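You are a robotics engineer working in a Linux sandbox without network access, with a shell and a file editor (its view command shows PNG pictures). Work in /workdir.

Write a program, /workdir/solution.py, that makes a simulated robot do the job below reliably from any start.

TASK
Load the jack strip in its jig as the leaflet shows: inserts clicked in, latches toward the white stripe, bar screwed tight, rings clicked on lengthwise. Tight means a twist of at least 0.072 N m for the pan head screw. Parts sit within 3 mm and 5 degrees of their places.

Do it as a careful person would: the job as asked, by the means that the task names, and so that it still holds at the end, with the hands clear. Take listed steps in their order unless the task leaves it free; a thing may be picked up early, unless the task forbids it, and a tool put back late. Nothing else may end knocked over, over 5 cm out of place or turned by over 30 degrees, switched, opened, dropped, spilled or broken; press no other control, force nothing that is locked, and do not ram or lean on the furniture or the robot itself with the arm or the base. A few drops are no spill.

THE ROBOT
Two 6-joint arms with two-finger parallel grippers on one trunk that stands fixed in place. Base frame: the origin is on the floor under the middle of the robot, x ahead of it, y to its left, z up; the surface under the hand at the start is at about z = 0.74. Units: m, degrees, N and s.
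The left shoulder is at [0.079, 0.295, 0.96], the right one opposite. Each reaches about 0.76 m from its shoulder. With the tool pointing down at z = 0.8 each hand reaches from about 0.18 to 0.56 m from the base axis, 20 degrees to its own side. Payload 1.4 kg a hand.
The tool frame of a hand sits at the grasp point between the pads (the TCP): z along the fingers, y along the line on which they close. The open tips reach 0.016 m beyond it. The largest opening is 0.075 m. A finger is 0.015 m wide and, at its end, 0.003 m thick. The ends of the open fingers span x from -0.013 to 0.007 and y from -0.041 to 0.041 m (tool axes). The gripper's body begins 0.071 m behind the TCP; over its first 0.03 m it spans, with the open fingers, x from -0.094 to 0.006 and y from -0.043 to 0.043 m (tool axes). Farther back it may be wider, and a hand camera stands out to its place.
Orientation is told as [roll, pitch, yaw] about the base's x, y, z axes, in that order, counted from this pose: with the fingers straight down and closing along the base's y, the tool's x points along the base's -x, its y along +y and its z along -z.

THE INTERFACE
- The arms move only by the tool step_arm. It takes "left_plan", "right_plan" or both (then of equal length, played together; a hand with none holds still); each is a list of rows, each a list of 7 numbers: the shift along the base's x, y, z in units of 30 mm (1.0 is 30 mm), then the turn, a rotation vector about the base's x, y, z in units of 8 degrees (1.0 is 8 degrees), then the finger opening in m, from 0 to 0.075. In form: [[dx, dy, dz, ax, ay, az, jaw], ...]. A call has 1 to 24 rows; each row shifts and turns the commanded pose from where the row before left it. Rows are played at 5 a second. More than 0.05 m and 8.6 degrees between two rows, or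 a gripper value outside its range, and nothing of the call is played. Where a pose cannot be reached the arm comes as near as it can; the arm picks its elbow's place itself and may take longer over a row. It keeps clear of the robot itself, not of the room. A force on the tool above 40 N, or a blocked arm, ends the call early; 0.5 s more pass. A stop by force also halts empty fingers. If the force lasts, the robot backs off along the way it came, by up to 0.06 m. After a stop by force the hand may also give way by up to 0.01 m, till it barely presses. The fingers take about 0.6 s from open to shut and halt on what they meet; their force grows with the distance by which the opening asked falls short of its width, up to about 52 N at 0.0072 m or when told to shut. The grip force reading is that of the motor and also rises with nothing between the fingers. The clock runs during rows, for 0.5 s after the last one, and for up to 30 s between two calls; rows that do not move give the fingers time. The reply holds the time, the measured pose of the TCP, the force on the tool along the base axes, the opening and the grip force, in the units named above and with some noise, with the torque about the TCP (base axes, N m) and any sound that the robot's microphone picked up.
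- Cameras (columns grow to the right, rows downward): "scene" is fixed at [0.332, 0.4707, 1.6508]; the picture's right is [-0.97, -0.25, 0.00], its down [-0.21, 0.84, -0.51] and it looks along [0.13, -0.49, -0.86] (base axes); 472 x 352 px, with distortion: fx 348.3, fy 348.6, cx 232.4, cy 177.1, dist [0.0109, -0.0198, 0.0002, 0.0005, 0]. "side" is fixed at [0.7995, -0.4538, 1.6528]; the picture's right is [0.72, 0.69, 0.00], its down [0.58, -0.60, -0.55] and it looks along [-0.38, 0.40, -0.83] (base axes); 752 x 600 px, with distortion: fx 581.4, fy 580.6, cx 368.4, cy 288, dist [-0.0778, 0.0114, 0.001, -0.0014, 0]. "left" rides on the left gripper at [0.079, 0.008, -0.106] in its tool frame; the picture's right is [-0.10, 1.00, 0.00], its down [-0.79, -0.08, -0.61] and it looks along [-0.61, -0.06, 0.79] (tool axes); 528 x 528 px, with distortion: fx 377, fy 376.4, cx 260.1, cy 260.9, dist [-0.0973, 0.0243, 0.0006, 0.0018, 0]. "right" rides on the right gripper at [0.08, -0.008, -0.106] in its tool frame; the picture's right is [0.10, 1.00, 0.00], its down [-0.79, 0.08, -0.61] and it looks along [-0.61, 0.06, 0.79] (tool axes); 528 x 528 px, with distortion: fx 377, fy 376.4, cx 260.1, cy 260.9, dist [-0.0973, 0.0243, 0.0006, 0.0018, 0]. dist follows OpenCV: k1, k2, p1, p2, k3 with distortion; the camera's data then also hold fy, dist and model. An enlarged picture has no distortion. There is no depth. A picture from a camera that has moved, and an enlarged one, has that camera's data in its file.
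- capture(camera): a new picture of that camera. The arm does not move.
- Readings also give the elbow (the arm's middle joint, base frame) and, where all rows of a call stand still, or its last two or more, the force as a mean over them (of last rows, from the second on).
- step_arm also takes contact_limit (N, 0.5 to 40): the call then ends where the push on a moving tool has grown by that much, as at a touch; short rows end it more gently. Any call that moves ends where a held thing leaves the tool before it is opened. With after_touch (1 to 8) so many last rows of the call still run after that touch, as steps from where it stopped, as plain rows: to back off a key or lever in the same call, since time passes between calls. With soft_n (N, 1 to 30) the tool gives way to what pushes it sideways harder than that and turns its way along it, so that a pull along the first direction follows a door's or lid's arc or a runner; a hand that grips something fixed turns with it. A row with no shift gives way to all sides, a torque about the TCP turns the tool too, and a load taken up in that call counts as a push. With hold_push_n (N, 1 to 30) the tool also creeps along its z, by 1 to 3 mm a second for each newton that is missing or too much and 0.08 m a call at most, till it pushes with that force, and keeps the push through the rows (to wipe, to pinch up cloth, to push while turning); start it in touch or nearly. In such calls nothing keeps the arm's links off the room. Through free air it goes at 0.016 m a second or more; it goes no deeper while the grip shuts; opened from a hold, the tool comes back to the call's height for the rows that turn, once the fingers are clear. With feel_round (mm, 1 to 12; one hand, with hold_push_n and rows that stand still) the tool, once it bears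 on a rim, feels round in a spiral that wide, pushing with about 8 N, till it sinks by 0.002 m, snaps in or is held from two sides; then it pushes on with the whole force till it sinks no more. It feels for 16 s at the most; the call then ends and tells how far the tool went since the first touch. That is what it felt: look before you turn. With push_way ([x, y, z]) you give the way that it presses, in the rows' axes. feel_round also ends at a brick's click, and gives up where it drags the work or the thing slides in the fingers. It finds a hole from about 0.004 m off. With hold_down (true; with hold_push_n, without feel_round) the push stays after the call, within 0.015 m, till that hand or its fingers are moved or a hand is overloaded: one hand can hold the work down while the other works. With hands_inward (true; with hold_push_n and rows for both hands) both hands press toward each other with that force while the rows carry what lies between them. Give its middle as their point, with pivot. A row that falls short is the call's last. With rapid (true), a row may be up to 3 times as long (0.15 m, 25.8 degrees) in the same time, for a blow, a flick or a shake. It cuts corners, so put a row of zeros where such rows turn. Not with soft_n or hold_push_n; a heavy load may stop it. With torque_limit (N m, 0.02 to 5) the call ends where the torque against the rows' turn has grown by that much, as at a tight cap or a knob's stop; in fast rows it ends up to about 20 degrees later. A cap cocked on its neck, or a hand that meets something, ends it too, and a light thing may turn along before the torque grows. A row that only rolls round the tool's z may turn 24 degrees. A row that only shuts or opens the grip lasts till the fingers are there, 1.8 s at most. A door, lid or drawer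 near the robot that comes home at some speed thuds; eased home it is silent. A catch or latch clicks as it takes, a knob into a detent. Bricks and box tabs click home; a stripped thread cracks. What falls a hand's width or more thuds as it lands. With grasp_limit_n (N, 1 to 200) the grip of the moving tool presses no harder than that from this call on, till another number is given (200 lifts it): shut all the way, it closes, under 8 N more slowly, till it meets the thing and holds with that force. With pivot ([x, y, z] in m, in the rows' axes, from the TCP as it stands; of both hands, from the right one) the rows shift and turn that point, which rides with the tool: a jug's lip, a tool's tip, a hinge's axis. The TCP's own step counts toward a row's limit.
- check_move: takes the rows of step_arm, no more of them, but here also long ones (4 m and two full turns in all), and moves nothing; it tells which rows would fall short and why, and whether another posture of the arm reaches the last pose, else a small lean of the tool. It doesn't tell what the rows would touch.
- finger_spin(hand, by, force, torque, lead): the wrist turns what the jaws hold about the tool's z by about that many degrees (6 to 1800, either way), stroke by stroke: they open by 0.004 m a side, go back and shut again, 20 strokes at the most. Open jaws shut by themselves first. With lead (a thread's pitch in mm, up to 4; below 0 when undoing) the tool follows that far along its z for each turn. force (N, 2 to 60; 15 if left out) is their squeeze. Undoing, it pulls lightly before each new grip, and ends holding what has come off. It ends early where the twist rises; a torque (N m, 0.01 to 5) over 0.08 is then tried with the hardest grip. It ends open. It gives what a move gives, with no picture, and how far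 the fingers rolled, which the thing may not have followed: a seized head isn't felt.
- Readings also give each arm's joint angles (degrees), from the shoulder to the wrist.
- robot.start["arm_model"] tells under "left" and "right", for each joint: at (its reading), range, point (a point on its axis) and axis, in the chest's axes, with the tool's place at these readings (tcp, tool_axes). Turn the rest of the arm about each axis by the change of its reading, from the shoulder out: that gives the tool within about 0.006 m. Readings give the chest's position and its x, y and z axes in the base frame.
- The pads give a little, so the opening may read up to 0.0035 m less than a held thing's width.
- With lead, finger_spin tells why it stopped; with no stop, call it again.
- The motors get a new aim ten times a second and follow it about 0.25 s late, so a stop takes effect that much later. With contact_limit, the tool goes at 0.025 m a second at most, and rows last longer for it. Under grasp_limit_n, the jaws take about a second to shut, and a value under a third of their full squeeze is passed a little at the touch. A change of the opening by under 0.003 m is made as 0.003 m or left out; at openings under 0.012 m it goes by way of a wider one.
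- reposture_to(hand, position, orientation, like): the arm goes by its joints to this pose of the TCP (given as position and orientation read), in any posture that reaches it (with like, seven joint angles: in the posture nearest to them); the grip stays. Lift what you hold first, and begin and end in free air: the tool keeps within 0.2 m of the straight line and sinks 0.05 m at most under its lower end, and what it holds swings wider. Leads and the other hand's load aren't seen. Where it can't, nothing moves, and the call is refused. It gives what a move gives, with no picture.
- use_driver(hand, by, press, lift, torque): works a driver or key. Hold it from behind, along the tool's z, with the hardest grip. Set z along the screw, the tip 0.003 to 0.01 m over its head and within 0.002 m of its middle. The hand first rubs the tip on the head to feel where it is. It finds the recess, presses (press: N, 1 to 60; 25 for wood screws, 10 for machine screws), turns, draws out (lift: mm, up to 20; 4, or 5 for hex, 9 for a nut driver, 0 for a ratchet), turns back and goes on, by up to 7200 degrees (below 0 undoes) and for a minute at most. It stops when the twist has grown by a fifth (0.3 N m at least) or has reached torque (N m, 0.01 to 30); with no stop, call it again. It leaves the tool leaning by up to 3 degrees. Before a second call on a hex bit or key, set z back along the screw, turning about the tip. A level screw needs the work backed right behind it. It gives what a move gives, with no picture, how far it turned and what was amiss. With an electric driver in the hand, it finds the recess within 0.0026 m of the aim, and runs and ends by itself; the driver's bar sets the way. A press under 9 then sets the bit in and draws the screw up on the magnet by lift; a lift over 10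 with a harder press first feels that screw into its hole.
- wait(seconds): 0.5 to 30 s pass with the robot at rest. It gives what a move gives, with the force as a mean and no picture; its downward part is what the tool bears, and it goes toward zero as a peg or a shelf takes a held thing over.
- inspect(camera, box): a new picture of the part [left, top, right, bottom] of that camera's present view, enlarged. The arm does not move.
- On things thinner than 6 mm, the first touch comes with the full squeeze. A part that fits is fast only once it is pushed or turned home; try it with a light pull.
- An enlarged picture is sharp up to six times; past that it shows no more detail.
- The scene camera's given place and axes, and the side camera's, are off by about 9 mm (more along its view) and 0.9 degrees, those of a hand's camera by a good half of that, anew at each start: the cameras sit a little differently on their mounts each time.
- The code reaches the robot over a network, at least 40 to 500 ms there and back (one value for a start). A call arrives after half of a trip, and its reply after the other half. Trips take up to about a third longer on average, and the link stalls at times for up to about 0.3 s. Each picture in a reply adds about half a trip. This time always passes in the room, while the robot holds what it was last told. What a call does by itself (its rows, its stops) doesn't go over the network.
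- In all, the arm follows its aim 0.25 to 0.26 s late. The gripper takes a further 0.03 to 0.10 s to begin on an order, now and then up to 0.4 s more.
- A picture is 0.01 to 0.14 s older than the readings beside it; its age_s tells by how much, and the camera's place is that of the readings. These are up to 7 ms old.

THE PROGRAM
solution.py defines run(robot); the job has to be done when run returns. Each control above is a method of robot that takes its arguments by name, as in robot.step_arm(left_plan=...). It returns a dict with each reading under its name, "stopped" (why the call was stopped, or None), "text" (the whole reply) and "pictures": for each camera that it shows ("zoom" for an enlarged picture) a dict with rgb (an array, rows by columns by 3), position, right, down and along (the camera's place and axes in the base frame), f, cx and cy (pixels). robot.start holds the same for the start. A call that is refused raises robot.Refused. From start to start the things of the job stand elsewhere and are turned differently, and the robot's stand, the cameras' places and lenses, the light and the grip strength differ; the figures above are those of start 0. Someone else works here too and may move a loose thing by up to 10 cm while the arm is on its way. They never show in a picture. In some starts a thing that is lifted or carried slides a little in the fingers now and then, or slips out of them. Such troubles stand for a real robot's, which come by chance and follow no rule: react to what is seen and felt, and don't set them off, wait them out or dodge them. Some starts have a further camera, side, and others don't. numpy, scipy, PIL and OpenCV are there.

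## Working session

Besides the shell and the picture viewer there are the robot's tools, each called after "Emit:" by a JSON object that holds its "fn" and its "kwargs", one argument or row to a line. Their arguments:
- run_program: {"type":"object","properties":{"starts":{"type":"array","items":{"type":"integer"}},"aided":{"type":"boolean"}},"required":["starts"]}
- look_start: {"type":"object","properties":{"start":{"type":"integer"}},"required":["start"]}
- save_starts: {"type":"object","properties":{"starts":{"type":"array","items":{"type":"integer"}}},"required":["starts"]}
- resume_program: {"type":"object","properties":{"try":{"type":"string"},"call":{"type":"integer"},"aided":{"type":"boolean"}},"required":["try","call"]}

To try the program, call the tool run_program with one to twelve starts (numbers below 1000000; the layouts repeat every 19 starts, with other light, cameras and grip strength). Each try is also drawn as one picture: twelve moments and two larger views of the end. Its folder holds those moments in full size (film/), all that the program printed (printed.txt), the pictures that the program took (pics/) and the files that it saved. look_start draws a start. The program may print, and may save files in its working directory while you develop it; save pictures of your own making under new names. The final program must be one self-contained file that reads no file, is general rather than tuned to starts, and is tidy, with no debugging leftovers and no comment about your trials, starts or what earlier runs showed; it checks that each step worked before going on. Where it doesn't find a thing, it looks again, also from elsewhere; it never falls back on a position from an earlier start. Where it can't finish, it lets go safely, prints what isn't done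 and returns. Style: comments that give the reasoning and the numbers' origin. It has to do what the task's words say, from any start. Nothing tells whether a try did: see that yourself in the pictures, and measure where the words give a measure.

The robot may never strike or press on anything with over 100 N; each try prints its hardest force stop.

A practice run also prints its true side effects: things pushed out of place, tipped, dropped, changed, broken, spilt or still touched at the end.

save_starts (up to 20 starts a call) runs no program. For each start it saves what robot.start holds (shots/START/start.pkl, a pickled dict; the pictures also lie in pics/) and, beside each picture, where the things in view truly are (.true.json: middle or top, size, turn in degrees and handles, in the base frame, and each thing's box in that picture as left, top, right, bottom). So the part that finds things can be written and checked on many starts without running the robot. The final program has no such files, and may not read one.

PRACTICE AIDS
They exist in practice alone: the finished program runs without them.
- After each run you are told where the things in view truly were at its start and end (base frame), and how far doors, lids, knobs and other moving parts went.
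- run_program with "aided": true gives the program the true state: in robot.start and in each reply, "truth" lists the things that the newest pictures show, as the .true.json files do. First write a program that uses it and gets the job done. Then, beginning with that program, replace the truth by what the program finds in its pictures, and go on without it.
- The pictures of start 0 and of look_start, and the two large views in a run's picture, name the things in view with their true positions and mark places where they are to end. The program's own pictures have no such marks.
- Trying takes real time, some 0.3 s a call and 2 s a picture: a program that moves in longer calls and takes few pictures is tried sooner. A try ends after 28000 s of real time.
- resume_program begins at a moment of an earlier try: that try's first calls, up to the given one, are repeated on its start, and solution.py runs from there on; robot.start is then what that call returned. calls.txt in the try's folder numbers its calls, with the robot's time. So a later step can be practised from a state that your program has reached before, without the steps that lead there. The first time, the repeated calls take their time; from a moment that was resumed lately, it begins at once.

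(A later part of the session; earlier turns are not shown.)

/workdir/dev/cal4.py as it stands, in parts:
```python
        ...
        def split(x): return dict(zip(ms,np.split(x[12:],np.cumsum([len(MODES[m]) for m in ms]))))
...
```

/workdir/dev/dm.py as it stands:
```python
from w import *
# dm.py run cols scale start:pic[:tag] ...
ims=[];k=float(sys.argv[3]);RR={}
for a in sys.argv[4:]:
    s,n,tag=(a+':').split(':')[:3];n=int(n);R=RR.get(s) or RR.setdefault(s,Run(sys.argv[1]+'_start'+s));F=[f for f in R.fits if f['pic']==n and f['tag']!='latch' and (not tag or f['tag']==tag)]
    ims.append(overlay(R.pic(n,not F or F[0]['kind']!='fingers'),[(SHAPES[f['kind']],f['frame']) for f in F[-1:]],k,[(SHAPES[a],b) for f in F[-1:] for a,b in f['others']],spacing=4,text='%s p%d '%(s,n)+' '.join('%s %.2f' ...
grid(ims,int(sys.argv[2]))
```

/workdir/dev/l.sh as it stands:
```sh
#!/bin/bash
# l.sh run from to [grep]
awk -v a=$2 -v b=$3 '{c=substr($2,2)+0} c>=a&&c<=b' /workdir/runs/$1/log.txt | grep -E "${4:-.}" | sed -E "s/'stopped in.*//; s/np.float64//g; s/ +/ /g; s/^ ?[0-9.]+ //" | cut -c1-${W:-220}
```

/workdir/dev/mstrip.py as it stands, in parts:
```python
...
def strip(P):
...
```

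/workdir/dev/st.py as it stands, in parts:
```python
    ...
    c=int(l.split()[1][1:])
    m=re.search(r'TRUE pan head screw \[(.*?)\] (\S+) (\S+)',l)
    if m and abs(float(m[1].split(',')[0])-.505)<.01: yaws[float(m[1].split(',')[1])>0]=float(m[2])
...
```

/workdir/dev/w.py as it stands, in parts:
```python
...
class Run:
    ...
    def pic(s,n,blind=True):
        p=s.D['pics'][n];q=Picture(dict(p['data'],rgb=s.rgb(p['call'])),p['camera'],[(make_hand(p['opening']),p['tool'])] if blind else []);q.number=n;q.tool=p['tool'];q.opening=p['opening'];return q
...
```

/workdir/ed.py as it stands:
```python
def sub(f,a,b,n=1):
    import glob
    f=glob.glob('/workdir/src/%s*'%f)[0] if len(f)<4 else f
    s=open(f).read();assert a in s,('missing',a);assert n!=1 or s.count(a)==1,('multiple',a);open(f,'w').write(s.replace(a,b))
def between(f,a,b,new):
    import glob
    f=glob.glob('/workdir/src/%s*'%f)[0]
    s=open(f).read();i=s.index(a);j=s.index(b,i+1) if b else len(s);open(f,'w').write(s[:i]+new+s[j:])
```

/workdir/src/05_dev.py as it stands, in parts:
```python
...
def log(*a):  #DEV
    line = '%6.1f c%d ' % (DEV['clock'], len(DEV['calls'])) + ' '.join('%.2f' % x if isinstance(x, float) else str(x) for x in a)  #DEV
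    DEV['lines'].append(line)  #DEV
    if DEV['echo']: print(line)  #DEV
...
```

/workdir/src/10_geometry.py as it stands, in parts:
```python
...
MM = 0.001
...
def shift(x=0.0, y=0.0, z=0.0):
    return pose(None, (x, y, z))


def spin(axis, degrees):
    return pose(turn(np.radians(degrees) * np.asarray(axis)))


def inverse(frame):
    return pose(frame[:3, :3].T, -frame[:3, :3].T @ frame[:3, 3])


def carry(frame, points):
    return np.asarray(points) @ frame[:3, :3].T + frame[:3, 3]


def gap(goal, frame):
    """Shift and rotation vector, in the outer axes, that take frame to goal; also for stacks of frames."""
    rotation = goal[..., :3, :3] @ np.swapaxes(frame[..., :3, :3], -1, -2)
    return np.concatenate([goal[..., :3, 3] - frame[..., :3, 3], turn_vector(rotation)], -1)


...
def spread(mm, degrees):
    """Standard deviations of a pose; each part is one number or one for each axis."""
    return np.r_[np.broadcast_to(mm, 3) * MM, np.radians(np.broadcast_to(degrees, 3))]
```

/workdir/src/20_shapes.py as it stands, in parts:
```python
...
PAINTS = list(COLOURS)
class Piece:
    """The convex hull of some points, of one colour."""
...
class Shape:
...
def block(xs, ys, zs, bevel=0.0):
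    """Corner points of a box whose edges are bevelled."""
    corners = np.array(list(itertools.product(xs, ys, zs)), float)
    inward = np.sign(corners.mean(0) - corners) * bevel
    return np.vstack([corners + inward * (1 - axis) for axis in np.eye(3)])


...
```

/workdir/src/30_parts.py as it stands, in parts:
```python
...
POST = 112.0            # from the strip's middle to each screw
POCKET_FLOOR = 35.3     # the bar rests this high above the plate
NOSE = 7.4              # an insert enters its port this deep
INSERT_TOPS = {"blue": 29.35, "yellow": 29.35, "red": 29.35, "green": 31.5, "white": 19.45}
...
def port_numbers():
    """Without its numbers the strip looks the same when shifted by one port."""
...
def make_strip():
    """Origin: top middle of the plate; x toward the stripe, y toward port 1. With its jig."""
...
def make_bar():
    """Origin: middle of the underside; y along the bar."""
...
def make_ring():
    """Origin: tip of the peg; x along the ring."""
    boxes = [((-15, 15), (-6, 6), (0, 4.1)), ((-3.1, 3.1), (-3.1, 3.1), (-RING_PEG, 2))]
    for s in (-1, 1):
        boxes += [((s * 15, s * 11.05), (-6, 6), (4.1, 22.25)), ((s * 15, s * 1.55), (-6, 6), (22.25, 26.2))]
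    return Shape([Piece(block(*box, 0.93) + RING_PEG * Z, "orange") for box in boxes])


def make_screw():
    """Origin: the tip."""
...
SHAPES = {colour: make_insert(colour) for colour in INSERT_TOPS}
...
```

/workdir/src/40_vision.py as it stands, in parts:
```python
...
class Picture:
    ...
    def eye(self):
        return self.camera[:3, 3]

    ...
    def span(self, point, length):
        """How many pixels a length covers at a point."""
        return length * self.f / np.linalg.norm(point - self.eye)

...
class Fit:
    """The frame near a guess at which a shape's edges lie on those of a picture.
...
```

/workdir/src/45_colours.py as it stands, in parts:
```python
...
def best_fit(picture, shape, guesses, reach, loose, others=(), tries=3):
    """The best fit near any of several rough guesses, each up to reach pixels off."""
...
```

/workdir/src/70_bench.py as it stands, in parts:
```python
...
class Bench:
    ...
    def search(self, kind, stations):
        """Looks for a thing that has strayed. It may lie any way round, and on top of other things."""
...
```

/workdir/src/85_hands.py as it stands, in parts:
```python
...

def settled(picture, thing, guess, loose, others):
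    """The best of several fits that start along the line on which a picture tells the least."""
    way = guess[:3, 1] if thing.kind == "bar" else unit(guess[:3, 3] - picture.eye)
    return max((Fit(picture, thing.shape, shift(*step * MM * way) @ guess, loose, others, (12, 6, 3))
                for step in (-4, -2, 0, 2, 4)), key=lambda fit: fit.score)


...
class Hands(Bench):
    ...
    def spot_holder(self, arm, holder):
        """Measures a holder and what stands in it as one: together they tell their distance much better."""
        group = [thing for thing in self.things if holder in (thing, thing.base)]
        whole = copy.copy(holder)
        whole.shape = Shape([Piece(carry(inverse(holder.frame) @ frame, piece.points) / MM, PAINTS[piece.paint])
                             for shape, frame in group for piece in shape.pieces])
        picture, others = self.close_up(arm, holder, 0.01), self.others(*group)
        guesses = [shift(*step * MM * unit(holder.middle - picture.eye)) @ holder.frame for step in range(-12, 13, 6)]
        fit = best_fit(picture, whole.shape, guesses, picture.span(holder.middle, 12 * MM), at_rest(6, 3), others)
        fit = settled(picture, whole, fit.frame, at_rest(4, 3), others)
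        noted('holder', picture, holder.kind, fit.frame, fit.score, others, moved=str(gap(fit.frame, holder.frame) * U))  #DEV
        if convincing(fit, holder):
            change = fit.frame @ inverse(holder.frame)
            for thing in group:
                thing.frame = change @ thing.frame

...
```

```bash
cd /workdir/dev && W=140 ./l.sh 021_start58 585 660 'mv|TRUE (jack|pan)|RESULT|NECK|stroke|RELEASED' | sed 's/TRUE pan head//; s/ lag / L/'| grep -v "mv l 1 " | cut -c1-150
```

```text
c586  screw [0.504, 0.114, 0.83] -118.00 2
c586 mv l 19 [ -2.7 117.4 75.5] L[-1.9 0.7 3.5 -0.4 0. 0.1] F [-0.7 0.6 0.9] T [-0.03, 0.07, 0.02] jaw 7.70 38.50 
c588  screw [0.504, 0.114, 0.829] -118.00 2
c589  screw [0.506, 0.113, 0.822] -118.00 1
c592  screw [0.506, 0.113, 0.816] -118.00 1
c592 mv l 2 [ 1. 116.9 64.4] L[-0.6 0.7 1.6 -0.1 0.1 0. ] F [-3.9 0.5 2.5] T [0.04, 0.07, 0.03] jaw 7.70 37.70 
c597  screw [0.506, 0.113, 0.815] -118.00 1
c598  screw [0.505, 0.112, 0.809] -118.00 0
c598 mv l 5 [ -0.2 116.4 57. ] L[-1.4 0.2 2.4 0.1 -0.2 -0.1] F [ 0.6 -0.7 2.8] T [0.01, 0.1, -0.08] jaw 7.70 37.90 
c600 mv l 2 [ 0.2 116. 57. ] L[-1.2 0.1 3.9 -0.1 -0.1 0. ] F [0.5 1.4 5. ] T [0.08, 0.0, 0.03] jaw 7.90 37.50 
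c601 mv l 3 [ 3.1 115. 56.8] L[ 1.8 -1. 3.5 -0.8 -0.6 0. ] F [-0.1 -0.1 3.9] T [0.06, 0.04, 0.01] jaw 20.90 0.00 
c603 mv l 3 [ -2.3 116.5 78.1] L[-0.4 -0.8 -1.8 -0.4 0.1 0.1] F [ 8. -0.7 -2.1] T [-0.05, 0.02, 0.02] jaw 20.90 0.10 
c604 mv l 0 [ -2.4 116.4 77.7] L[-0.1 -0.1 -0.4 -0. 0.1 0.1] F [ 0. 0. -0.9] T [-0.03, 0.03, -0.01] jaw 20.90 0.10 reset 
c606 RELEASED screw [-0.47 -0.17 -0.1 -0.15 -0.26 0.24]
c607 mv l 11 [ -0.7 112.9 71.6] L[-0.6 0.8 2.3 -0.4 -0.1 -0.2] F [-0.3 1.2 1.6] T [0.0, 0.05, -0.03] jaw 14.90 0.00 
c608 mv l 0 [ -0.6 113. 72. ] L[ 0.1 0.1 0.4 -0.1 0. 0.1] F [-0.7 0.2 -0.3] T [0.04, 0.01, 0.04] jaw 14.90 0.10 reset 
c610 NECK 43.78
c611 mv l 3 [ -0.2 112.4 65. ] L[-0.7 0.4 2.6 -0.1 0. 0.1] F [-0.6 0.3 0.8] T [0.02, 0.03, -0.03] jaw 14.90 0.10 
c612 mv l 8 [ -0.5 111.5 60.7] L[-0.5 -0.4 -0.5 0. 0.1 -0.2] F [-3.2 1.1 -1.6] T [-0.04, 0.0, -0.03] jaw 14.90 0.10 
c615 stroke [-0.96 -0.28 0.12 0.03 0.17 -0.16] 42.78
c616 mv l 4 [ -0.2 111.8 57.9] L[-0.4 -0.7 0.2 0. -0.1 -0. ] F [ 4.4 -0.8 0.4] T [0.02, 0.04, 0.03] jaw 7.70 39.80 
c617  screw [0.505, 0.112, 0.809] -162.00 0
c617 mv l 9 [ 3.6 111. 59.7] L[ 3.6 -1. 0.6 0. -1.1 0.8] F [11.3 -3.3 2.7] T [0.06, 0.04, 0.04] jaw 7.70 39.40 {'torque_limit': 0.09} 
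c618 mv l 3 [ 1.4 111.5 59.6] L[ 1.4 -0.5 0.6 -0.1 -0.6 0.2] F [-7.6 2.8 0.5] T [0.02, -0.05, -0.02] jaw 14.90 0.10 
c618 RESULT turned
c619  screw [0.505, 0.112, 0.809] -160.00 0
c619 mv l 8 [ 2.9 111.7 61.7] L[ 2.9 -0.3 0.1 -0.4 -0.9 -0.2] F [-10.1 3.2 -0.2] T [-0.03, -0.07, 0.0] jaw 14.90 0.00 
c624 stroke [ 1.53 -0.52 2. -0.13 -0.35 -0.08] 42.78
c625 mv l 4 [ 0.4 111.9 60.5] L[ 0.1 -0. 1.1 -0.2 0. 0.1] F [1.1 0.2 0.4] T [0.04, 0.02, 0.0] jaw 7.40 41.50 
c626  screw [0.505, 0.112, 0.811] 157.00 1
c626 TRUE jack strip [0.505, 0.0, 0.785] -90.00 1
c626 mv l 9 [ -0.2 111.3 60.4] L[-0.1 -0.7 1.6 0.1 0.1 0.3] F [ 3.3 -2. 0. ] T [-0.06, -0.04, 0.08] jaw 7.40 40.80 {'torque_limit': 0.09}
c627  screw [0.505, 0.112, 0.809] 157.00 0
c627 mv l 3 [ 1. 110.4 61.2] L[ 1. -1.6 2.2 -0.3 -0.5 0.2] F [-10.9 3.2 -1.3] T [-0.03, -0.06, 0.03] jaw 15.60 0.00 
c627 RESULT turned
c628  screw [0.505, 0.112, 0.809] 158.00 0
c628 mv l 8 [ 5.7 110.7 64.7] L[ 5.7 -1.4 2.9 -0.6 -1.5 0.3] F [-8.5 3.5 -0.1] T [-0.05, -0.02, 0.01] jaw 15.60 0.50 
c629 mv l 2 [ -3.6 111.7 59.9] L[ 1.1 -1. 3.4 -0.1 -0.3 0. ] F [ 4.1 -0.3 0.1] T [-0.02, 0.04, -0.02] jaw 15.60 0.10 
c633 stroke [-1.06 0.13 -1.28 0.02 0.17 0.04] 42.78
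c634 mv l 4 [ 0.4 112.9 57.5] L[-0.2 0.4 0.4 -0.1 -0.1 0.2] F [ 6.5 -2.1 1.7] T [0.01, 0.02, 0.0] jaw 7.70 38.10 
c635  screw [0.504, 0.112, 0.81] 114.00 1
c635 TRUE jack strip [0.504, 0.0, 0.785] -90.00 1
c635 mv l 9 [ 3.3 111.3 60.5] L[ 3.3 -0.7 1.4 -0. -0.9 0.9] F [ 7.9 -3. -1.7] T [-0.1, 0.05, 0.08] jaw 7.70 38.50 {'torque_limit': 0.09} 
c636  screw [0.505, 0.112, 0.808] 114.00 0
c636 mv l 3 [ 2.1 111.6 61. ] L[ 2.1 -0.4 2. -0.1 -0.5 0.2] F [1.2 0.4 0.1] T [0.05, -0.02, 0.04] jaw 14.90 0.30 
c636 RESULT turned
c637  screw [0.505, 0.112, 0.808] 116.00 0
c637 mv l 8 [ 7.4 110.7 65.9] L[ 7.4 -1.4 3.9 -0.5 -2.1 0.6] F [-2.4 1.9 -1.1] T [-0.03, -0.02, -0.04] jaw 14.90 0.50 
c638 mv l 2 [ -3.7 112.5 58.5] L[ 2.7 -0.2 3.1 0.1 -0.8 0.4] F [-8. 2.5 -0.1] T [0.04, -0.07, -0.01] jaw 14.90 0.50 
c642 stroke [-2.56 -0.64 -1.35 0.11 0.38 -0.15] 42.78
c643  screw [0.504, 0.112, 0.809] 116.00 1
c643 TRUE jack strip [0.504, 0.0, 0.784] -90.00 1
c643 mv l 4 [ -0.9 111. 57.1] L[-0.6 -0.5 0.1 0.3 -0.3 0.1] F [ 5.5 -1. -1.4] T [-0.02, 0.06, -0.04] jaw 7.70 40.40 
c644  screw [0.506, 0.111, 0.817] 70.00 2
c644 TRUE jack strip [0.505, 0.0, 0.789] -91.00 2
c644 mv l 9 [ 2.9 110.7 63.9] L[ 2.9 -1.3 4.8 0.1 -0.9 0.3] F [ 3.5 -1.4 -3.4] T [-0.06, 0.08, 0.07] jaw 7.70 40.30 {'torque_limit': 0.09
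c645  screw [0.505, 0.111, 0.816] 70.00 2
c645 TRUE jack strip [0.505, 0.0, 0.788] -90.00 2
c645 mv l 3 [ 4.9 109.2 65.3] L[ 4.9 -2.9 6. -0.8 -1.3 0.4] F [ 2.9 -0.6 4.2] T [0.01, -0.01, 0.01] jaw 14.60 0.10 
c645 RESULT turned
c646 mv l 8 [ 6.3 111.9 67.9] L[ 6.3 -0.2 6.1 -0.4 -1.6 0.5] F [-4.3 4.1 3.6] T [-0.06, -0.11, -0.01] jaw 14.90 0.20 
c647 mv l 2 [ -1.3 111.3 62.8] L[ 4. -0.8 9.2 -0. -1.3 0.4] F [ 4.3 -0.9 10. ] T [0.04, -0.25, 0.02] jaw 14.60 0.10 
c651 stroke [-1.17 -0.36 2.36 -0.1 0.46 0.03] 42.78
c652  screw [0.506, 0.111, 0.816] 72.00 2
c652 mv l 4 [ -0.2 110.6 60.3] L[ 2.8 -2.4 14.2 -0.3 -1. 0.4] F [ 0.3 3.6 16.4] T [0.07, -0.22, 0.03] jaw 7.90 23.70 
c653  screw [0.507, 0.111, 0.816] 44.00 2
c653 TRUE jack strip [0.506, 0.0, 0.788] -91.00 2
c653 mv l 9 [ 5.4 109.1 64.7] L[ 5.4 -3. 5.1 -0.4 -1.4 5.5] F [ 7.6 -1.9 2.4] T [0.0, -0.11, -0.01] jaw 7.90 24.30 {'torque_limit': 0.09}
c654 mv l 3 [ 5. 108.8 65.3] L[-0.4 -0.3 0.7 0. 0.2 -0. ] F [ 1.8 -0.6 3. ] T [-0.06, 0.04, -0.06] jaw 14.90 0.00 
c654 RESULT resisted
c656  screw [0.505, 0.112, 0.816] 45.00 2
c656 TRUE jack strip [0.505, 0.001, 0.788] -90.00 2
c656 mv l 8 [ -0.8 113.2 65.6] L[-0.8 1.1 -3.6 -0.4 0.5 -0.2] F [-0.5 -0.2 -1.6] T [-0.03, -0.04, -0.04] jaw 14.90 0.10 
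c657 mv l 0 [ -1.3 113.6 65.5] L[-0.5 0.4 -0.1 0. 0.1 0. ] F [ 1.8 -1. -0.7] T [-0.04, 0.02, -0.06] jaw 14.90 0.00 reset 
c659 NECK 43.85
```

```bash
cd /workdir/dev; cat > nm.py <<'E'
import sys,glob,re,collections
for d in sorted(sum((glob.glob('/workdir/runs/'+a) for a in sys.argv[1:]),[])):
    L=open(d+'/log.txt').read().split('\n');step='';out=[];n=0
    for i,l in enumerate(L):
        if ' STEP ' in l: step=' '.join(l.split()[4:]).replace('insert in port ','')
        m=re.search(r'c(\d+) +TRUE jack strip \[(.*)\] (\S+) (\S+)',l)
        if m:
            p=eval(m[2]);t=float(m[4])
            if p[2]>0.7855 or t>=3:
                mv=next(x for x in L[i:] if ' mv ' in x or ' fit ' in x)
                kind='turn' if 'torque_limit' in mv else 'feel' if 'hold_push' in mv else 'look' if ' fit ' in mv else 'r'+mv.split()[4]
                out.append('c%s %s %s z%d t%d'%(m[1],step,kind,round((p[2]-.784)*1e3),t))
    print(d.split('/')[-1],len(out),'; '.join(out[:7]))
E
python3 nm.py '019*' '021*'; sed -n '/^def make_strip/,/^def make_insert/p' ../src/30_parts.py; grep -n "SHAPES" -A4 ../src/30_parts.py | head -20
```

```text
019_start35 2 c359 green 5 0 r2 z2 t1; c391 green 10 0 r3 z2 t0
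019_start36 0 
019_start37 1 c195 blue 7 0 r2 z2 t1
019_start38 1 c444 white 3 0 r2 z2 t1
019_start39 3 c245 red 6 0 look z2 t1; c262 red 6 0 feel z3 t0; c263 red 6 0 r1 z3 t0
019_start40 1 c545 white 8 0 r3 z2 t1
019_start41 44 c392 green 5 2 r1 z2 t1; c393 green 5 2 r3 z17 t3; c394 green 5 2 r0 z17 t4; c395 green 5 2 r5 z34 t4; c397 green 5 2 r1 z29 t1; c399 green 5 2 r1 z34 t5; c401 green 5 2 r1 z35 t5
019_start42 1 c417 green 10 0 r3 z2 t1
019_start43 1 c583 white 3 3 r2 z2 t1
019_start44 0 
019_start45 0 
019_start46 0 
021_start47 0 
021_start48 0 
021_start49 3 c445 green 10 0 r3 z2 t2; c561 white 8 1 r4 z2 t0; c1383 right ring 0 r3 z2 t0
021_start50 2 c346 green 5 0 r4 z3 t1; c435 white 3 0 r3 z2 t1
021_start51 1 c390 green 5 0 r3 z3 t1
021_start52 1 c400 green 5 0 r3 z2 t1
021_start53 0 
021_start54 0 
021_start55 1 c412 green 5 0 r4 z3 t1
021_start56 12 c354 green 5 0 r3 z2 t0; c440 white 8 0 r11 z4 t11; c442 white 8 0 r5 z4 t9; c444 white 8 0 r3 z4 t10; c452 white 8 0 r6 z4 t2; c454 white 8 0 r2 z4 t2; c462 white 8 0 r1 z4 t2
021_start57 1 c382 green 5 0 r2 z2 t1
021_start58 60 c511 white 8 0 r2 z2 t1; c644 left screw 0 turn z5 t2; c645 left screw 0 r3 z4 t2; c653 left screw 0 turn z4 t2; c656 left screw 0 r8 z4 t2; c683 left screw 0 turn z7 t4; c684 left screw 0 r3 z4 t2
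def make_strip():
    """Origin: top middle of the plate; x toward the stripe, y toward port 1. With its jig."""
    lead, half_x, half_y, cut = 0.9, 8.17, 7.41, 3.14   # a port, its chamfer and its two keyed corners
    wall = ((lead, 0), (0, -lead), (0, -8))
    pieces = [port_numbers(),
              Piece(block((14.95, 20.7), (-100.15, 100.15), (-1, 0.05)), "white"),
              Piece(block((-42.65, 42.65), (-150, 150), (-28, -8), 2.5), "wood")]
    for above, below in zip([None] + PORTS, PORTS + [None]):
        rib = [(101.8, 0), (101.8, -8)] if above is None else [(above - half_y - out, z) for out, z in wall]
        rib += [(-101.8, 0), (-101.8, -8)] if below is None else [(below + half_y + out, z) for out, z in wall]
        pieces.append(Piece([(x, y, z) for x in (-12, 12) for y, z in rib], "black"))
    for s in (-1, 1):
        rail = [(22, 0), (22, -8)] + [(half_x + out, z) for out, z in wall]
        pieces.append(Piece([(s * x, y, z) for y in (-101.8, 101.8) for x, z in rail], "black"))
        for y in PORTS:
            key = [(u - half_x, y + s * (half_y - v), z) for out, z in wall
                   for far in [cut + 1.5 - 1.414 * out] for u, v in ((-1.5, -1.5), (far, -1.5), (-1.5, far))]
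            pieces.append(Piece(key, "black"))
        floor, top = POCKET_FLOOR, POCKET_FLOOR + 4
        end = [(block((-22, 22), (101.8, 127), (-8, -2)), "black"),
               (block((-11.75, 11.75), (POST - 7.9, POST + 7.9), (-8, 30.4), 1), "black"),
               (block((-12, 12), (POST - 8, POST + 11.4), (29.4, floor)), "black"),
               ([(x, POST + y, z) for x in (-12, 12) for y, z in
                 ((11.4, floor), (11.4, top), (9.4, top), (7.9, top - 1.5), (7.9, floor))], "black"),
               (block((-35, 35), (127.4, 145), (-10, -0.8), 1.2), "wood"),
               (block((-12, 12), (150, 172), (-28, -24)), "unknown")]   # the bracket that holds the jig down
        for t in (-1, 1):
            end += [([(t * x, POST + y, z) for y in (-8, 7.9) for x, z in
                      ((12, floor), (12, top), (9.85, top), (8.35, top - 1.5), (8.35, floor))], "black"),
                    (block((t * 22.5, t * 35), (102, 127.4), (-10, -0.8), 1.2), "wood")]
        pieces += [Piece(np.multiply(points, (1, s, 1)), paint) for points, paint in end]
    return Shape(pieces)


def make_insert(colour):
168:SHAPES = {colour: make_insert(colour) for colour in INSERT_TOPS}
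169:SHAPES.update({"strip": make_strip(), "bar": make_bar(), "ring": make_ring(), "screw": make_screw(),
170-               "ring holder": make_holder(18.4, 9, 10, 14), "screw holder": make_holder(17, 11, 15.5, 17),
171-               "fingers": Shape(finger_pieces(WIDE_OPEN, "black"))})
172-
173-
```

```bash
cd /workdir/dev && W=120 ./l.sh 021_start58 604 960 'fit tie|scan' | awk 'NR<4||NR%4==0' | head -24; W=120 ./l.sh 021_start56 440 480 'fit tie|scan' | head -5;  W=120 ./l.sh 021_start56 533 560 'fit tie|scan' | head -5
```

```text
c605 fit tie p341 strip [-0.5 0.1 0.9 -0.1 -0. -0.4] 0.53 [0.25 0.19 0.77]
c609 fit tie p344 strip [-2.4 -0.1 -1.1 -0. -0. -0.6] 0.52 [-1.33 -0.09 -1.17]
c658 fit tie p347 strip [ 1.6 -0.7 1.9 -0.5 0. 0.7] 0.43 [ 0.33 -0.4 1.05]
c673 fit tie p350 strip [ 0.1 -0.2 1.9 -0.2 -0. -0.1] 0.43 [ 0.32 -0.06 1.46]
c769 fit tie p362 strip [-0.3 -0.5 -0.3 0.2 -0. -0. ] 0.39 [-0.26 -0.61 0.06]
c846 fit tie p374 strip [ 0.2 0.8 -0.4 0. 0. 0.1] 0.61 [ 0.13 0.77 -0.34]
c924 fit tie p386 strip [ 0.4 0.4 -0.2 0.1 -0. 0. ] 0.36 [ 0.31 0.39 -0.09]
c441 fit tie p244 strip [-2.7 2.1 -2.3 0.7 -0. -0.2] 0.45 [-2.84 1.77 -2.94]
c443 fit tie p246 strip [-0.2 -1.6 1.8 -0.3 -0. 0.4] 0.48 [ 0.18 -1.39 2.06]
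c445 fit tie p248 strip [-0. 0.3 -0.4 -0.2 -0. 0.1] 0.49 [ 0.07 0.42 -0.28]
c447 fit tie p250 strip [-1. 0.6 0. -0.1 -0. -0. ] 0.45 [-1.07 0.61 0.09]
c449 fit tie p252 strip [ 3. 0.9 2. -0.5 0. 0.1] 0.37 [3.09 1.18 2.41]
c549 fit tie p310 strip [-0.4 -0.7 2.2 0.1 0. -0.3] 0.51 [-0.44 -0.7 2.22]
c551 fit tie p312 strip [-3.2 -0.2 -2.3 -0.4 0. -0.1] 0.32 [-3.2 0.09 -2.33]
c553 fit tie p313 strip [-0.1 3.9 -6.5 0.4 0. -0.2] 0.60 [-0.08 3.57 -6.47]
c554 fit tie p315 strip [-3.1 0.1 -2.6 -0.3 0. -0. ] 0.39 [-3.08 0.43 -2.58]
c556 fit tie p317 strip [2. 0.7 3.7 0.3 0. 0.1] 0.59 [2.05 0.5 3.66]
```

```bash
cd /workdir/dev && python3 dm.py 021 3 0.85 58:344:tie 58:347:tie 58:386:tie 56:244:tie 56:312:tie 56:315:tie
```

```text
(no output)
```

View /workdir/pics/m.png

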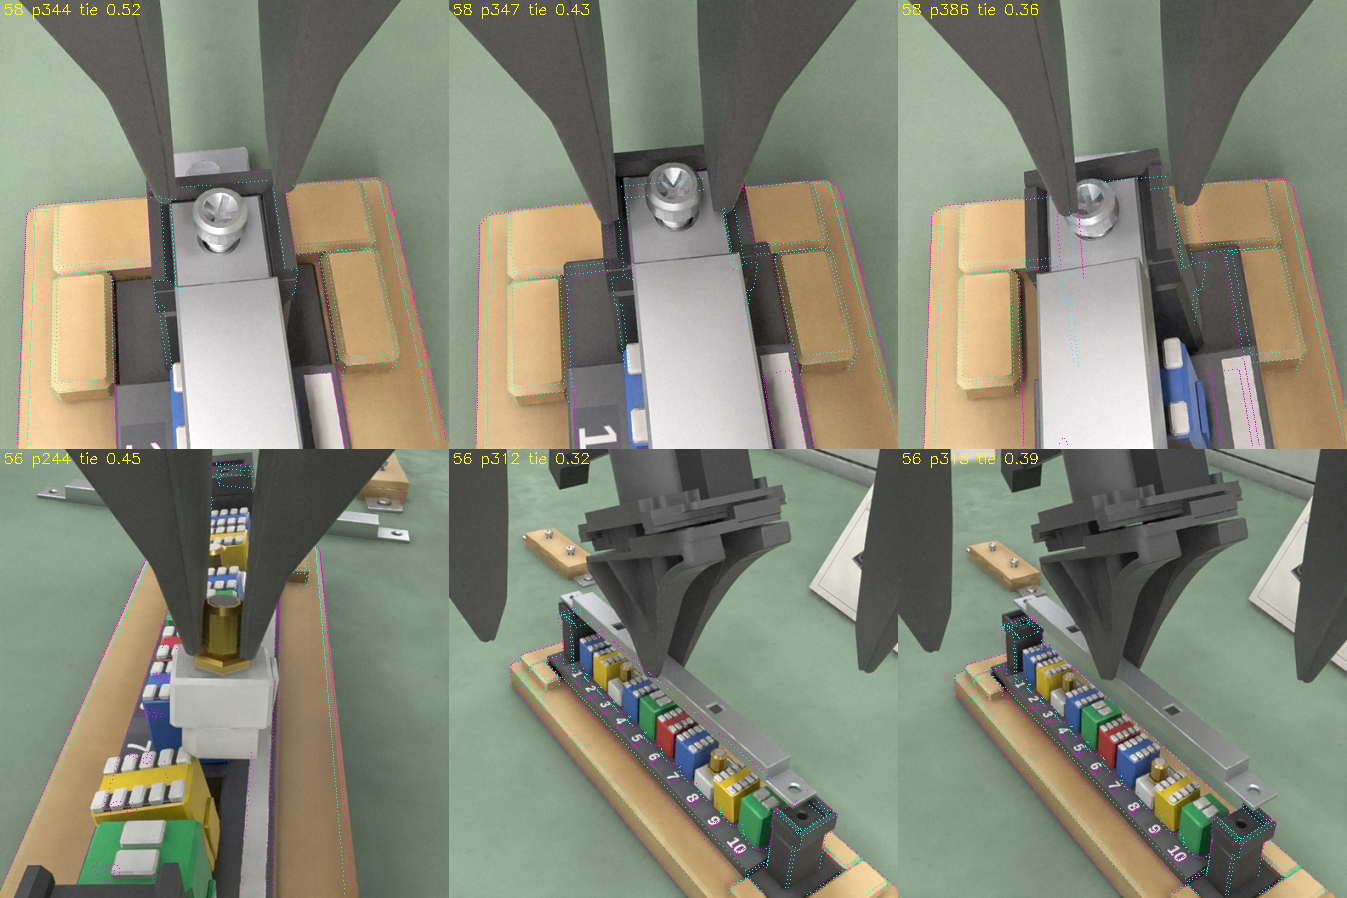

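```bash
cd /workdir && cat src/20_shapes.py | sed -n 1,135p; sed -n '/^def best_fit/,/^def sil/p' src/45_colours.py
```

```text
# ---------------------------------------------------------------------------
# Shapes: unions of convex pieces, given in millimetres
# ---------------------------------------------------------------------------

# Typical colours. They only tell which way the colour should change across an
# edge, so another light or colour cast does no harm.
COLOURS = {
    "table": (118, 135, 114), "black": (55, 55, 58), "white": (215, 215, 210),
    "wood": (185, 145, 85), "blue": (40, 85, 165), "yellow": (190, 160, 30),
    "red": (160, 35, 35), "green": (30, 130, 60), "brass": (165, 130, 45),
    "steel": (155, 153, 152), "orange": (215, 100, 35), "hole": (60, 60, 60),
    "shiny": (150, 150, 150), "recess": (150, 150, 150), "unknown": (110, 110, 110),
}
PAINTS = list(COLOURS)


class Piece:
    """The convex hull of some points, of one colour."""

    def __init__(self, points, paint, edges=True):
        points = np.asarray(points, float) * MM
        hull = ConvexHull(points)
        self.paint = PAINTS.index(paint)
        self.points = points[hull.vertices]
        self.planes = np.unique(hull.equations.round(7), axis=0)
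        self.middle = (points.min(0) + points.max(0)) / 2
        self.radius = np.linalg.norm(points - self.middle, axis=1).max()
        # The hull comes in triangles: only sides between different planes are edges.
        self.edges = [points[np.delete(triangle, corner)]
                      for face, triangle in enumerate(hull.simplices)
                      for corner, other in enumerate(hull.neighbors[face])
                      if edges and other > face
                      and hull.equations[face, :3] @ hull.equations[other, :3] < 0.9999]

    def cast(self, origin, rays):
        slope = rays @ self.planes[:, :3].T + 1e-15
        reach = -(self.planes[:, :3] @ origin + self.planes[:, 3]) / slope
        entries = np.where(slope < 0, reach, -np.inf)
        entry = entries.max(1)
        hit = (entry > 0) & (entry < np.where(slope > 0, reach, np.inf).min(1))
        return np.where(hit, entry, np.inf), self.planes[entries.argmax(1), :3]


class Lettering:
    """White print on the plane z = 0, from a mask whose rows run along x and columns along y."""

    def __init__(self, mask, corner, step):
        self.paint = PAINTS.index("white")
        self.mask, self.corner, self.step = mask, np.array(corner) * MM, step * MM
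        self.height = 0.2 * MM   # the print is on a thin label
        self.edges = []
        for contour in cv2.findContours(mask, cv2.RETR_LIST, cv2.CHAIN_APPROX_NONE)[0]:
            flat = cv2.approxPolyDP(contour, 0.1 / step, True)[:, 0, ::-1] * self.step + self.corner
            loop = np.c_[flat, np.full(len(flat), self.height)]
            self.edges += list(np.stack([loop, np.roll(loop, 1, 0)], 1))
        self.points = np.vstack(self.edges)
        self.middle = self.points.mean(0)
        self.radius = np.linalg.norm(self.points - self.middle, axis=1).max()

    def cast(self, origin, rays):
        reach = (self.height - origin[2]) / (rays[:, 2] + 1e-15)
        cells = ((origin[:2] + reach[:, None] * rays[:, :2] - self.corner) / self.step).round()
        cells = np.clip(cells, 0, np.array(self.mask.shape) - 1).astype(int)
        hit = (reach > 0) & (self.mask[cells[:, 0], cells[:, 1]] > 0)
        return np.where(hit, reach, np.inf), np.tile(Z, (len(rays), 1))


class Shape:
    def __init__(self, pieces):
        self.pieces = pieces
        self.edges = np.array([edge for piece in pieces for edge in piece.edges])
        self.points = np.vstack([piece.points for piece in pieces])
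        self.middles = np.array([piece.middle for piece in pieces])
        self.radii = np.array([piece.radius for piece in pieces])
        self.middle = (self.points.min(0) + self.points.max(0)) / 2
        self.size = np.ptp(self.points, axis=0).max()
        self.paint = PAINTS[pieces[0].paint]   # the colour by which it is found

    def cloud(self, spacing):
        """Points along all edges."""
        return np.vstack([np.linspace(a, b, int(np.linalg.norm(b - a) / spacing) + 2) for a, b in self.edges])

    def cast(self, origin, rays):
        """Distance, paint and face normal where unit rays first meet the shape."""
        distance = np.full(len(rays), np.inf)
        paint = np.zeros(len(rays), int)
        normal = np.zeros((len(rays), 3))
        to_middles = self.middles - origin
        # Only the rays through a piece's bounding ball need the full test.
        passing = (to_middles @ rays.T) ** 2 > ((to_middles ** 2).sum(1) - self.radii ** 2)[:, None]
        for index in np.flatnonzero(passing.any(1)):
            near = np.flatnonzero(passing[index])
            reach, facing = self.pieces[index].cast(origin, rays[near])
            first = reach < distance[near]
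            distance[near[first]], normal[near[first]] = reach[first], facing[first]
            paint[near[first]] = self.pieces[index].paint
        return distance, paint, normal


def block(xs, ys, zs, bevel=0.0):
    """Corner points of a box whose edges are bevelled."""
    corners = np.array(list(itertools.product(xs, ys, zs)), float)
    inward = np.sign(corners.mean(0) - corners) * bevel
    return np.vstack([corners + inward * (1 - axis) for axis in np.eye(3)])


def prism(outline, zs):
    return [(x, y, z) for x, y in outline for z in zs]


def lathe(profile, sides=16, at=(0, 0), phase=0.0):
    """Points of a turned part; profile lists (radius, z)."""
    angles = 2 * np.pi * (np.arange(sides) + phase) / sides
    return [(at[0] + r * np.cos(a), at[1] + r * np.sin(a), z) for r, z in profile for a in angles]


def pierced(xs, ys, at, profile, paint, sides=16, phase=0.0):
    """A plate round a hole, as convex sectors; profile lists the hole's (radius, z)."""
    heights = [min(z for _, z in profile), max(z for _, z in profile)]
    low, high = np.array([min(xs), min(ys)]) - at, np.array([max(xs), max(ys)]) - at
    corners = np.array(list(itertools.product(xs, ys))) - np.array(at, float)
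    pieces = []
    for k in range(sides):
        angles = 2 * np.pi * (np.array([k, k + 1]) + phase) / sides
        ways = np.c_[np.cos(angles), np.sin(angles)] + 1e-12
        rim = [way * np.where(way > 0, high / way, low / way).min() for way in ways]
        rim += [c for c in corners if (np.arctan2(c[1], c[0]) - angles[0]) % (2 * np.pi) < 2 * np.pi / sides]
        wall = [(*(at + r * way), z) for way in ways for r, z in profile]
        pieces.append(Piece(wall + prism(np.add(rim, at), heights), paint))
    return pieces


def best_fit(picture, shape, guesses, reach, loose, others=(), tries=3):
    """The best fit near any of several rough guesses, each up to reach pixels off."""
    slid = sorted((slide(picture, shape, guess, reach, others) for guess in guesses), key=lambda pair: -pair[1])
    fits = [Fit(picture, shape, slide(picture, shape, guess, 16, others)[0], loose, others, (16, 8, 4))
            for guess, _ in slid[:tries]]
    return max(fits, key=lambda fit: fit.score)
```

```bash
cd /workdir && cat > e.py <<'E'
from ed import *
sub('30','''def make_strip():
    """Origin: top middle of the plate; x toward the stripe, y toward port 1. With its jig."""''','''def make_jig():
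    """Origin: that of the plate, when it lies in the nest that six blocks form."""
    pieces = [Piece(block((-42.65, 42.65), (-150, 150), (-28, -8), 2.5), "wood")]
    for s in (-1, 1):
        blocks = [((-35, 35), (127.4, 145)), ((-35, -22.5), (102, 127.4)), ((22.5, 35), (102, 127.4))]
        pieces += [Piece(block(xs, np.multiply(ys, s), (-10, NEST - 8), 1.2), "wood") for xs, ys in blocks]
        pieces.append(Piece(block((-12, 12), (s * 150, s * 172), (-28, -24)), "unknown"))   # its bracket
    return Shape(pieces)


def make_plate():
    """The bare strip. Origin: top middle of the plate; x toward the stripe, y toward port 1."""''')
sub('30','''    pieces = [port_numbers(),
              Piece(block((14.95, 20.7), (-100.15, 100.15), (-1, 0.05)), "white"),
              Piece(block((-42.65, 42.65), (-150, 150), (-28, -8), 2.5), "wood")]
''','''    pieces = [port_numbers(), Piece(block((14.95, 20.7), (-100.15, 100.15), (-1, 0.05)), "white")]
''')
between('30','        end = [(block((-22, 22), (101.8, 127)','    return Shape(pieces)','''        end = [block((-22, 22), (101.8, 127), (-8, -2)),
               block((-11.75, 11.75), (POST - 7.9, POST + 7.9), (-8, 30.4), 1),
               block((-12, 12), (POST - 8, POST + 11.4), (29.4, floor)),
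               [(x, POST + y, z) for x in (-12, 12)
                for y, z in ((11.4, floor), (11.4, top), (9.4, top), (7.9, top - 1.5), (7.9, floor))]]
        end += [[(t * x, POST + y, z) for y in (-8, 7.9)
                 for x, z in ((12, floor), (12, top), (9.85, top), (8.35, top - 1.5), (8.35, floor))] for t in (-1, 1)]
        pieces += [Piece(np.multiply(points, (1, s, 1)), "black") for points in end]
''')
sub('30','SHAPES.update({"strip": make_strip(), "bar": make_bar(), "ring": make_ring(), "screw": make_screw(),','SHAPES.update({"jig": make_jig(), "plate": make_plate(), "bar": make_bar(), "ring": make_ring(), "screw": make_screw(),')
sub('30','''"black"))})
''','''"black"))})
SHAPES["strip"] = Shape(SHAPES["plate"].pieces + SHAPES["jig"].pieces)
''')
sub('30','''NOSE = 7.4 ''','''NEST = 7.2              # the strip lies loose in its jig, this deep
NOSE = 7.4 ''')
sub('85','''def settled(picture''','''def pieces_of(things, origin):
    """The pieces of several things, as seen from one frame."""
    return [Piece(carry(inverse(origin) @ frame, piece.points) / MM, PAINTS[piece.paint])
            for shape, frame in things for piece in shape.pieces]


def settled(picture''')
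sub('85','''        whole.shape = Shape([Piece(carry(inverse(holder.frame) @ frame, piece.points) / MM, PAINTS[piece.paint])
                             for shape, frame in group for piece in shape.pieces])
''','''        whole.shape = Shape(pieces_of(group, holder.frame))
''')
E
python3 e.py && cd dev && cat > t11.py <<'E'
from w import *
import time
def perches():
    up=shift(z=NEST/2*MM)
    return [np.eye(4),up@up]+[up@spin(axis,s*np.degrees(NEST/L)) for axis,L in ((X,240),(Y,44)) for s in (-1,1)]
def strip_in_jig(picture,mounted):
    loaded=Shape(SHAPES['plate'].pieces+pieces_of(mounted,np.eye(4)))
    jig=best_fit(picture,SHAPES['jig'],[np.eye(4)],picture.span(np.zeros(3),8*MM),spread(4,0.3),[(loaded,np.eye(4))])
    fits=[Fit(picture,loaded,jig.frame@p,spread((2,2,0.3),(0.1,1,1)),[(SHAPES['jig'],jig.frame)],(16,8,4)) for p in perches()]
    return jig,fits
for a in sys.argv[1:]:
    s,n=a.split(':');R=Run('021_start'+s)
    if n=='w': n=[f for f in R.fits if f['tag']=='side'][0]['pic']-1
    elif n=='r': n=[f for f in R.fits if f['tag']=='side'][-1]['pic']-1
    n=int(n);p=R.pic(n)
    f=[f for f in R.fits if f['pic']<=n and f['tag']=='tie'][-1]
    mounted=[(SHAPES[k],T) for k,T in f['others'] if abs(T[0,3])<1e-6 and abs(T[1,3])<.12]
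    t=time.time();jig,fits=strip_in_jig(p,mounted);b=max(fits,key=lambda f:f.score)
    print(a,n,len(mounted),'jig %.2f'%jig.score,np.array([f.score for f in fits]),gap(inverse(jig.frame)@b.frame,np.eye(4))*U,'%.1fs'%(time.time()-t))
E
python3 t11.py 56:312 56:315 47:w 48:w 49:w 50:w 51:r 52:r 53:r 54:r; W=100 ./l.sh 021_start58 939 1030 'scan|TRUE jack' | tr '\n' ';'
```

```text
56:312 312 10 jig 0.46 [0.32 0.46 0.31 0.53 0.33 0.31] [ 1.08  2.1   3.8   1.76 -0.71 -0.16] 2.1s
56:315 315 10 jig 0.60 [0.35 0.52 0.34 0.6  0.38 0.32] [ 1.08  2.06  3.79  1.77 -0.69 -0.16] 1.9s
47:w 251 10 jig 0.42 [0.67 0.55 0.58 0.47 0.6  0.57] [ 0.12 -0.59  0.15  0.04  0.08  0.19] 2.0s
48:w 229 10 jig 0.59 [0.69 0.53 0.59 0.46 0.61 0.55] [ 0.54 -0.35  0.18  0.03 -0.05  0.06] 1.9s
49:w 328 10 jig 0.58 [0.65 0.48 0.57 0.42 0.56 0.5 ] [ 0.3  -0.15  0.07  0.    0.01 -0.03] 1.8s
50:w 273 10 jig 0.47 [0.22 0.26 0.24 0.23 0.22 0.21] [-2.92  0.81  7.22  0.02  0.45 -0.05] 1.7s
51:r 514 14 jig 0.62 [0.61 0.45 0.37 0.51 0.39 0.25] [-0.05 -0.78 -0.21  0.08  0.06  0.04] 2.2s
52:r 508 14 jig 0.61 [0.63 0.47 0.37 0.52 0.39 0.27] [-0.14 -0.66 -0.11  0.11  0.18 -0.04] 2.3s
53:r 429 14 jig 0.62 [0.59 0.44 0.38 0.47 0.51 0.25] [-0.17 -0.61 -0.34 -0.03 -0.46  0.19] 2.3s
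54:r 488 14 jig 0.64 [0.61 0.44 0.38 0.48 0.53 0.26] [-0.12 -0.58 -0.3  -0.01 -0.38  0.11] 2.3s
c949 TRUE jack strip [0.507, -0.001, 0.788] -91.00 2;c964 TRUE jack strip [0.502, 0.0, 0.788] -90.00 11;c991 TRUE jack strip [0.508, -0.001, 0.788] -91.00 2;c996 TRUE jack strip [0.508, -0.001, 0.788] -92.00 2;
```

```bash
cd /workdir/dev; cat > st.py <<'E'
import sys,glob,re,numpy as np
np.set_printoptions(suppress=True,precision=1,linewidth=200)
def vec(l,k): return np.array(re.findall(r'\[([^\]]*)\]',l)[k].replace(',',' ').split(),float)
for d in sorted(glob.glob('/workdir/runs/'+sys.argv[1])):
    L=[l for l in open(d+'/log.txt') if 'TRUE' not in l];out={'l':[],'r':[]};res={}
    for i,l in enumerate(L):
        if 'RESULT' in l: res[l.split()[-1]]=res.get(l.split()[-1],0)+1
        if 'torque_limit' in l and 'stopped' not in l:
            a,b=vec(L[i-1],0),vec(l,0);tips=float(L[i-2].split()[-1])
            out[l.split()[3]].append([*(b-a),a[2]-tips-16,b[2]-tips-16,vec(l,2)[2],vec(L[i+2],0)[2]-b[2] if ' mv ' in L[i+2] else 0])
    for k,v in out.items():
        if v: v=np.array(v);print(d[-2:],k,len(v),'mean dxyz,z0,z1,Fz,drop',v.mean(0),'max|dx| %.1f max dz %.1f min dz %.1f'%(abs(v[:,0]).max(),v[:,2].max(),v[:,2].min()),res if k=='r' else '')
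E
python3 st.py '021*'
```

```text
47 l 32 mean dxyz,z0,z1,Fz,drop [ 0.9 -0.3  0.2  0.4  0.6  0.8  0.1] max|dx| 2.1 max dz 2.2 min dz -1.4 
47 r 33 mean dxyz,z0,z1,Fz,drop [-0.2 -0.8 -0.4  0.4 -0.1  0.8  0.1] max|dx| 1.5 max dz 0.3 min dz -1.1 {'turned': 65, 'resisted': 6, 'empty': 1}
48 l 31 mean dxyz,z0,z1,Fz,drop [ 1.4 -0.4  0.1  0.7  0.8  0.6 -0.2] max|dx| 2.7 max dz 1.6 min dz -1.1 
48 r 28 mean dxyz,z0,z1,Fz,drop [-0.9 -0.5 -0.9  0.1 -0.8  1.6  0. ] max|dx| 2.5 max dz -0.3 min dz -2.0 {'turned': 59, 'resisted': 6, 'empty': 1}
49 l 36 mean dxyz,z0,z1,Fz,drop [ 1.7 -0.8  0.3  0.5  0.8  1.3 -0.4] max|dx| 3.2 max dz 1.3 min dz -1.4 
49 r 31 mean dxyz,z0,z1,Fz,drop [-2.  -1.  -0.3  0.5  0.1  0.8  0. ] max|dx| 2.9 max dz 0.4 min dz -0.9 {'turned': 66, 'failed': 1, 'resisted': 6}
50 l 31 mean dxyz,z0,z1,Fz,drop [ 0.9 -0.5  0.3  0.5  0.8  0.6 -0. ] max|dx| 2.4 max dz 1.1 min dz -1.4 
50 r 31 mean dxyz,z0,z1,Fz,drop [-0.2 -0.5 -0.3  0.3  0.   0.4 -0. ] max|dx| 1.4 max dz 0.3 min dz -1.0 {'turned': 62, 'resisted': 7}
51 l 26 mean dxyz,z0,z1,Fz,drop [ 1.1  0.1  0.1  0.5  0.7  0.7 -0.1] max|dx| 3.1 max dz 0.8 min dz -1.3 
51 r 29 mean dxyz,z0,z1,Fz,drop [-1.3 -0.3 -0.4  0.3 -0.1  0.5  0.2] max|dx| 2.4 max dz 0.0 min dz -0.9 {'turned': 55, 'resisted': 11}
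52 l 28 mean dxyz,z0,z1,Fz,drop [ 1.4 -0.8  0.2  0.6  0.8  1.  -0.2] max|dx| 2.8 max dz 1.3 min dz -0.8 
52 r 31 mean dxyz,z0,z1,Fz,drop [-1.  -0.4 -0.5  0.4 -0.1  0.6 -0.1] max|dx| 2.1 max dz 0.3 min dz -1.3 {'turned': 59, 'resisted': 6}
53 l 33 mean dxyz,z0,z1,Fz,drop [0.9 0.3 0.1 0.5 0.7 0.2 0.1] max|dx| 2.3 max dz 1.4 min dz -1.0 
53 r 31 mean dxyz,z0,z1,Fz,drop [-0.2 -0.3 -0.7  0.4 -0.3  0.7 -0.1] max|dx| 1.3 max dz 0.0 min dz -1.7 {'turned': 64, 'resisted': 7}
54 l 32 mean dxyz,z0,z1,Fz,drop [ 1.2 -0.3  0.4  0.3  0.7  0.6  0.2] max|dx| 3.0 max dz 1.1 min dz -0.5 
54 r 31 mean dxyz,z0,z1,Fz,drop [-0.6 -0.4 -0.8  0.4 -0.4  0.9 -0.1] max|dx| 1.4 max dz -0.1 min dz -1.8 {'turned': 63, 'resisted': 6}
55 l 31 mean dxyz,z0,z1,Fz,drop [ 2.  -1.1  0.3  0.4  0.7  0.6 -0.2] max|dx| 3.4 max dz 1.0 min dz -0.5 
55 r 29 mean dxyz,z0,z1,Fz,drop [-0.8 -0.6 -0.6  0.4 -0.2  0.8 -0. ] max|dx| 2.3 max dz 0.2 min dz -1.5 {'turned': 60, 'resisted': 8}
57 l 31 mean dxyz,z0,z1,Fz,drop [ 1.7 -0.2  0.   0.5  0.5  0.7 -0. ] max|dx| 3.0 max dz 1.1 min dz -1.4 
57 r 29 mean dxyz,z0,z1,Fz,drop [-0.7 -0.7 -0.5  0.3 -0.2  1.3 -0. ] max|dx| 2.2 max dz 0.2 min dz -1.2 {'turned': 60, 'resisted': 8}
58 l 38 mean dxyz,z0,z1,Fz,drop [ 4.2 -1.3  2.3  1.4  3.7  4.1  0.3] max|dx| 11.4 max dz 6.8 min dz -2.6 
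```

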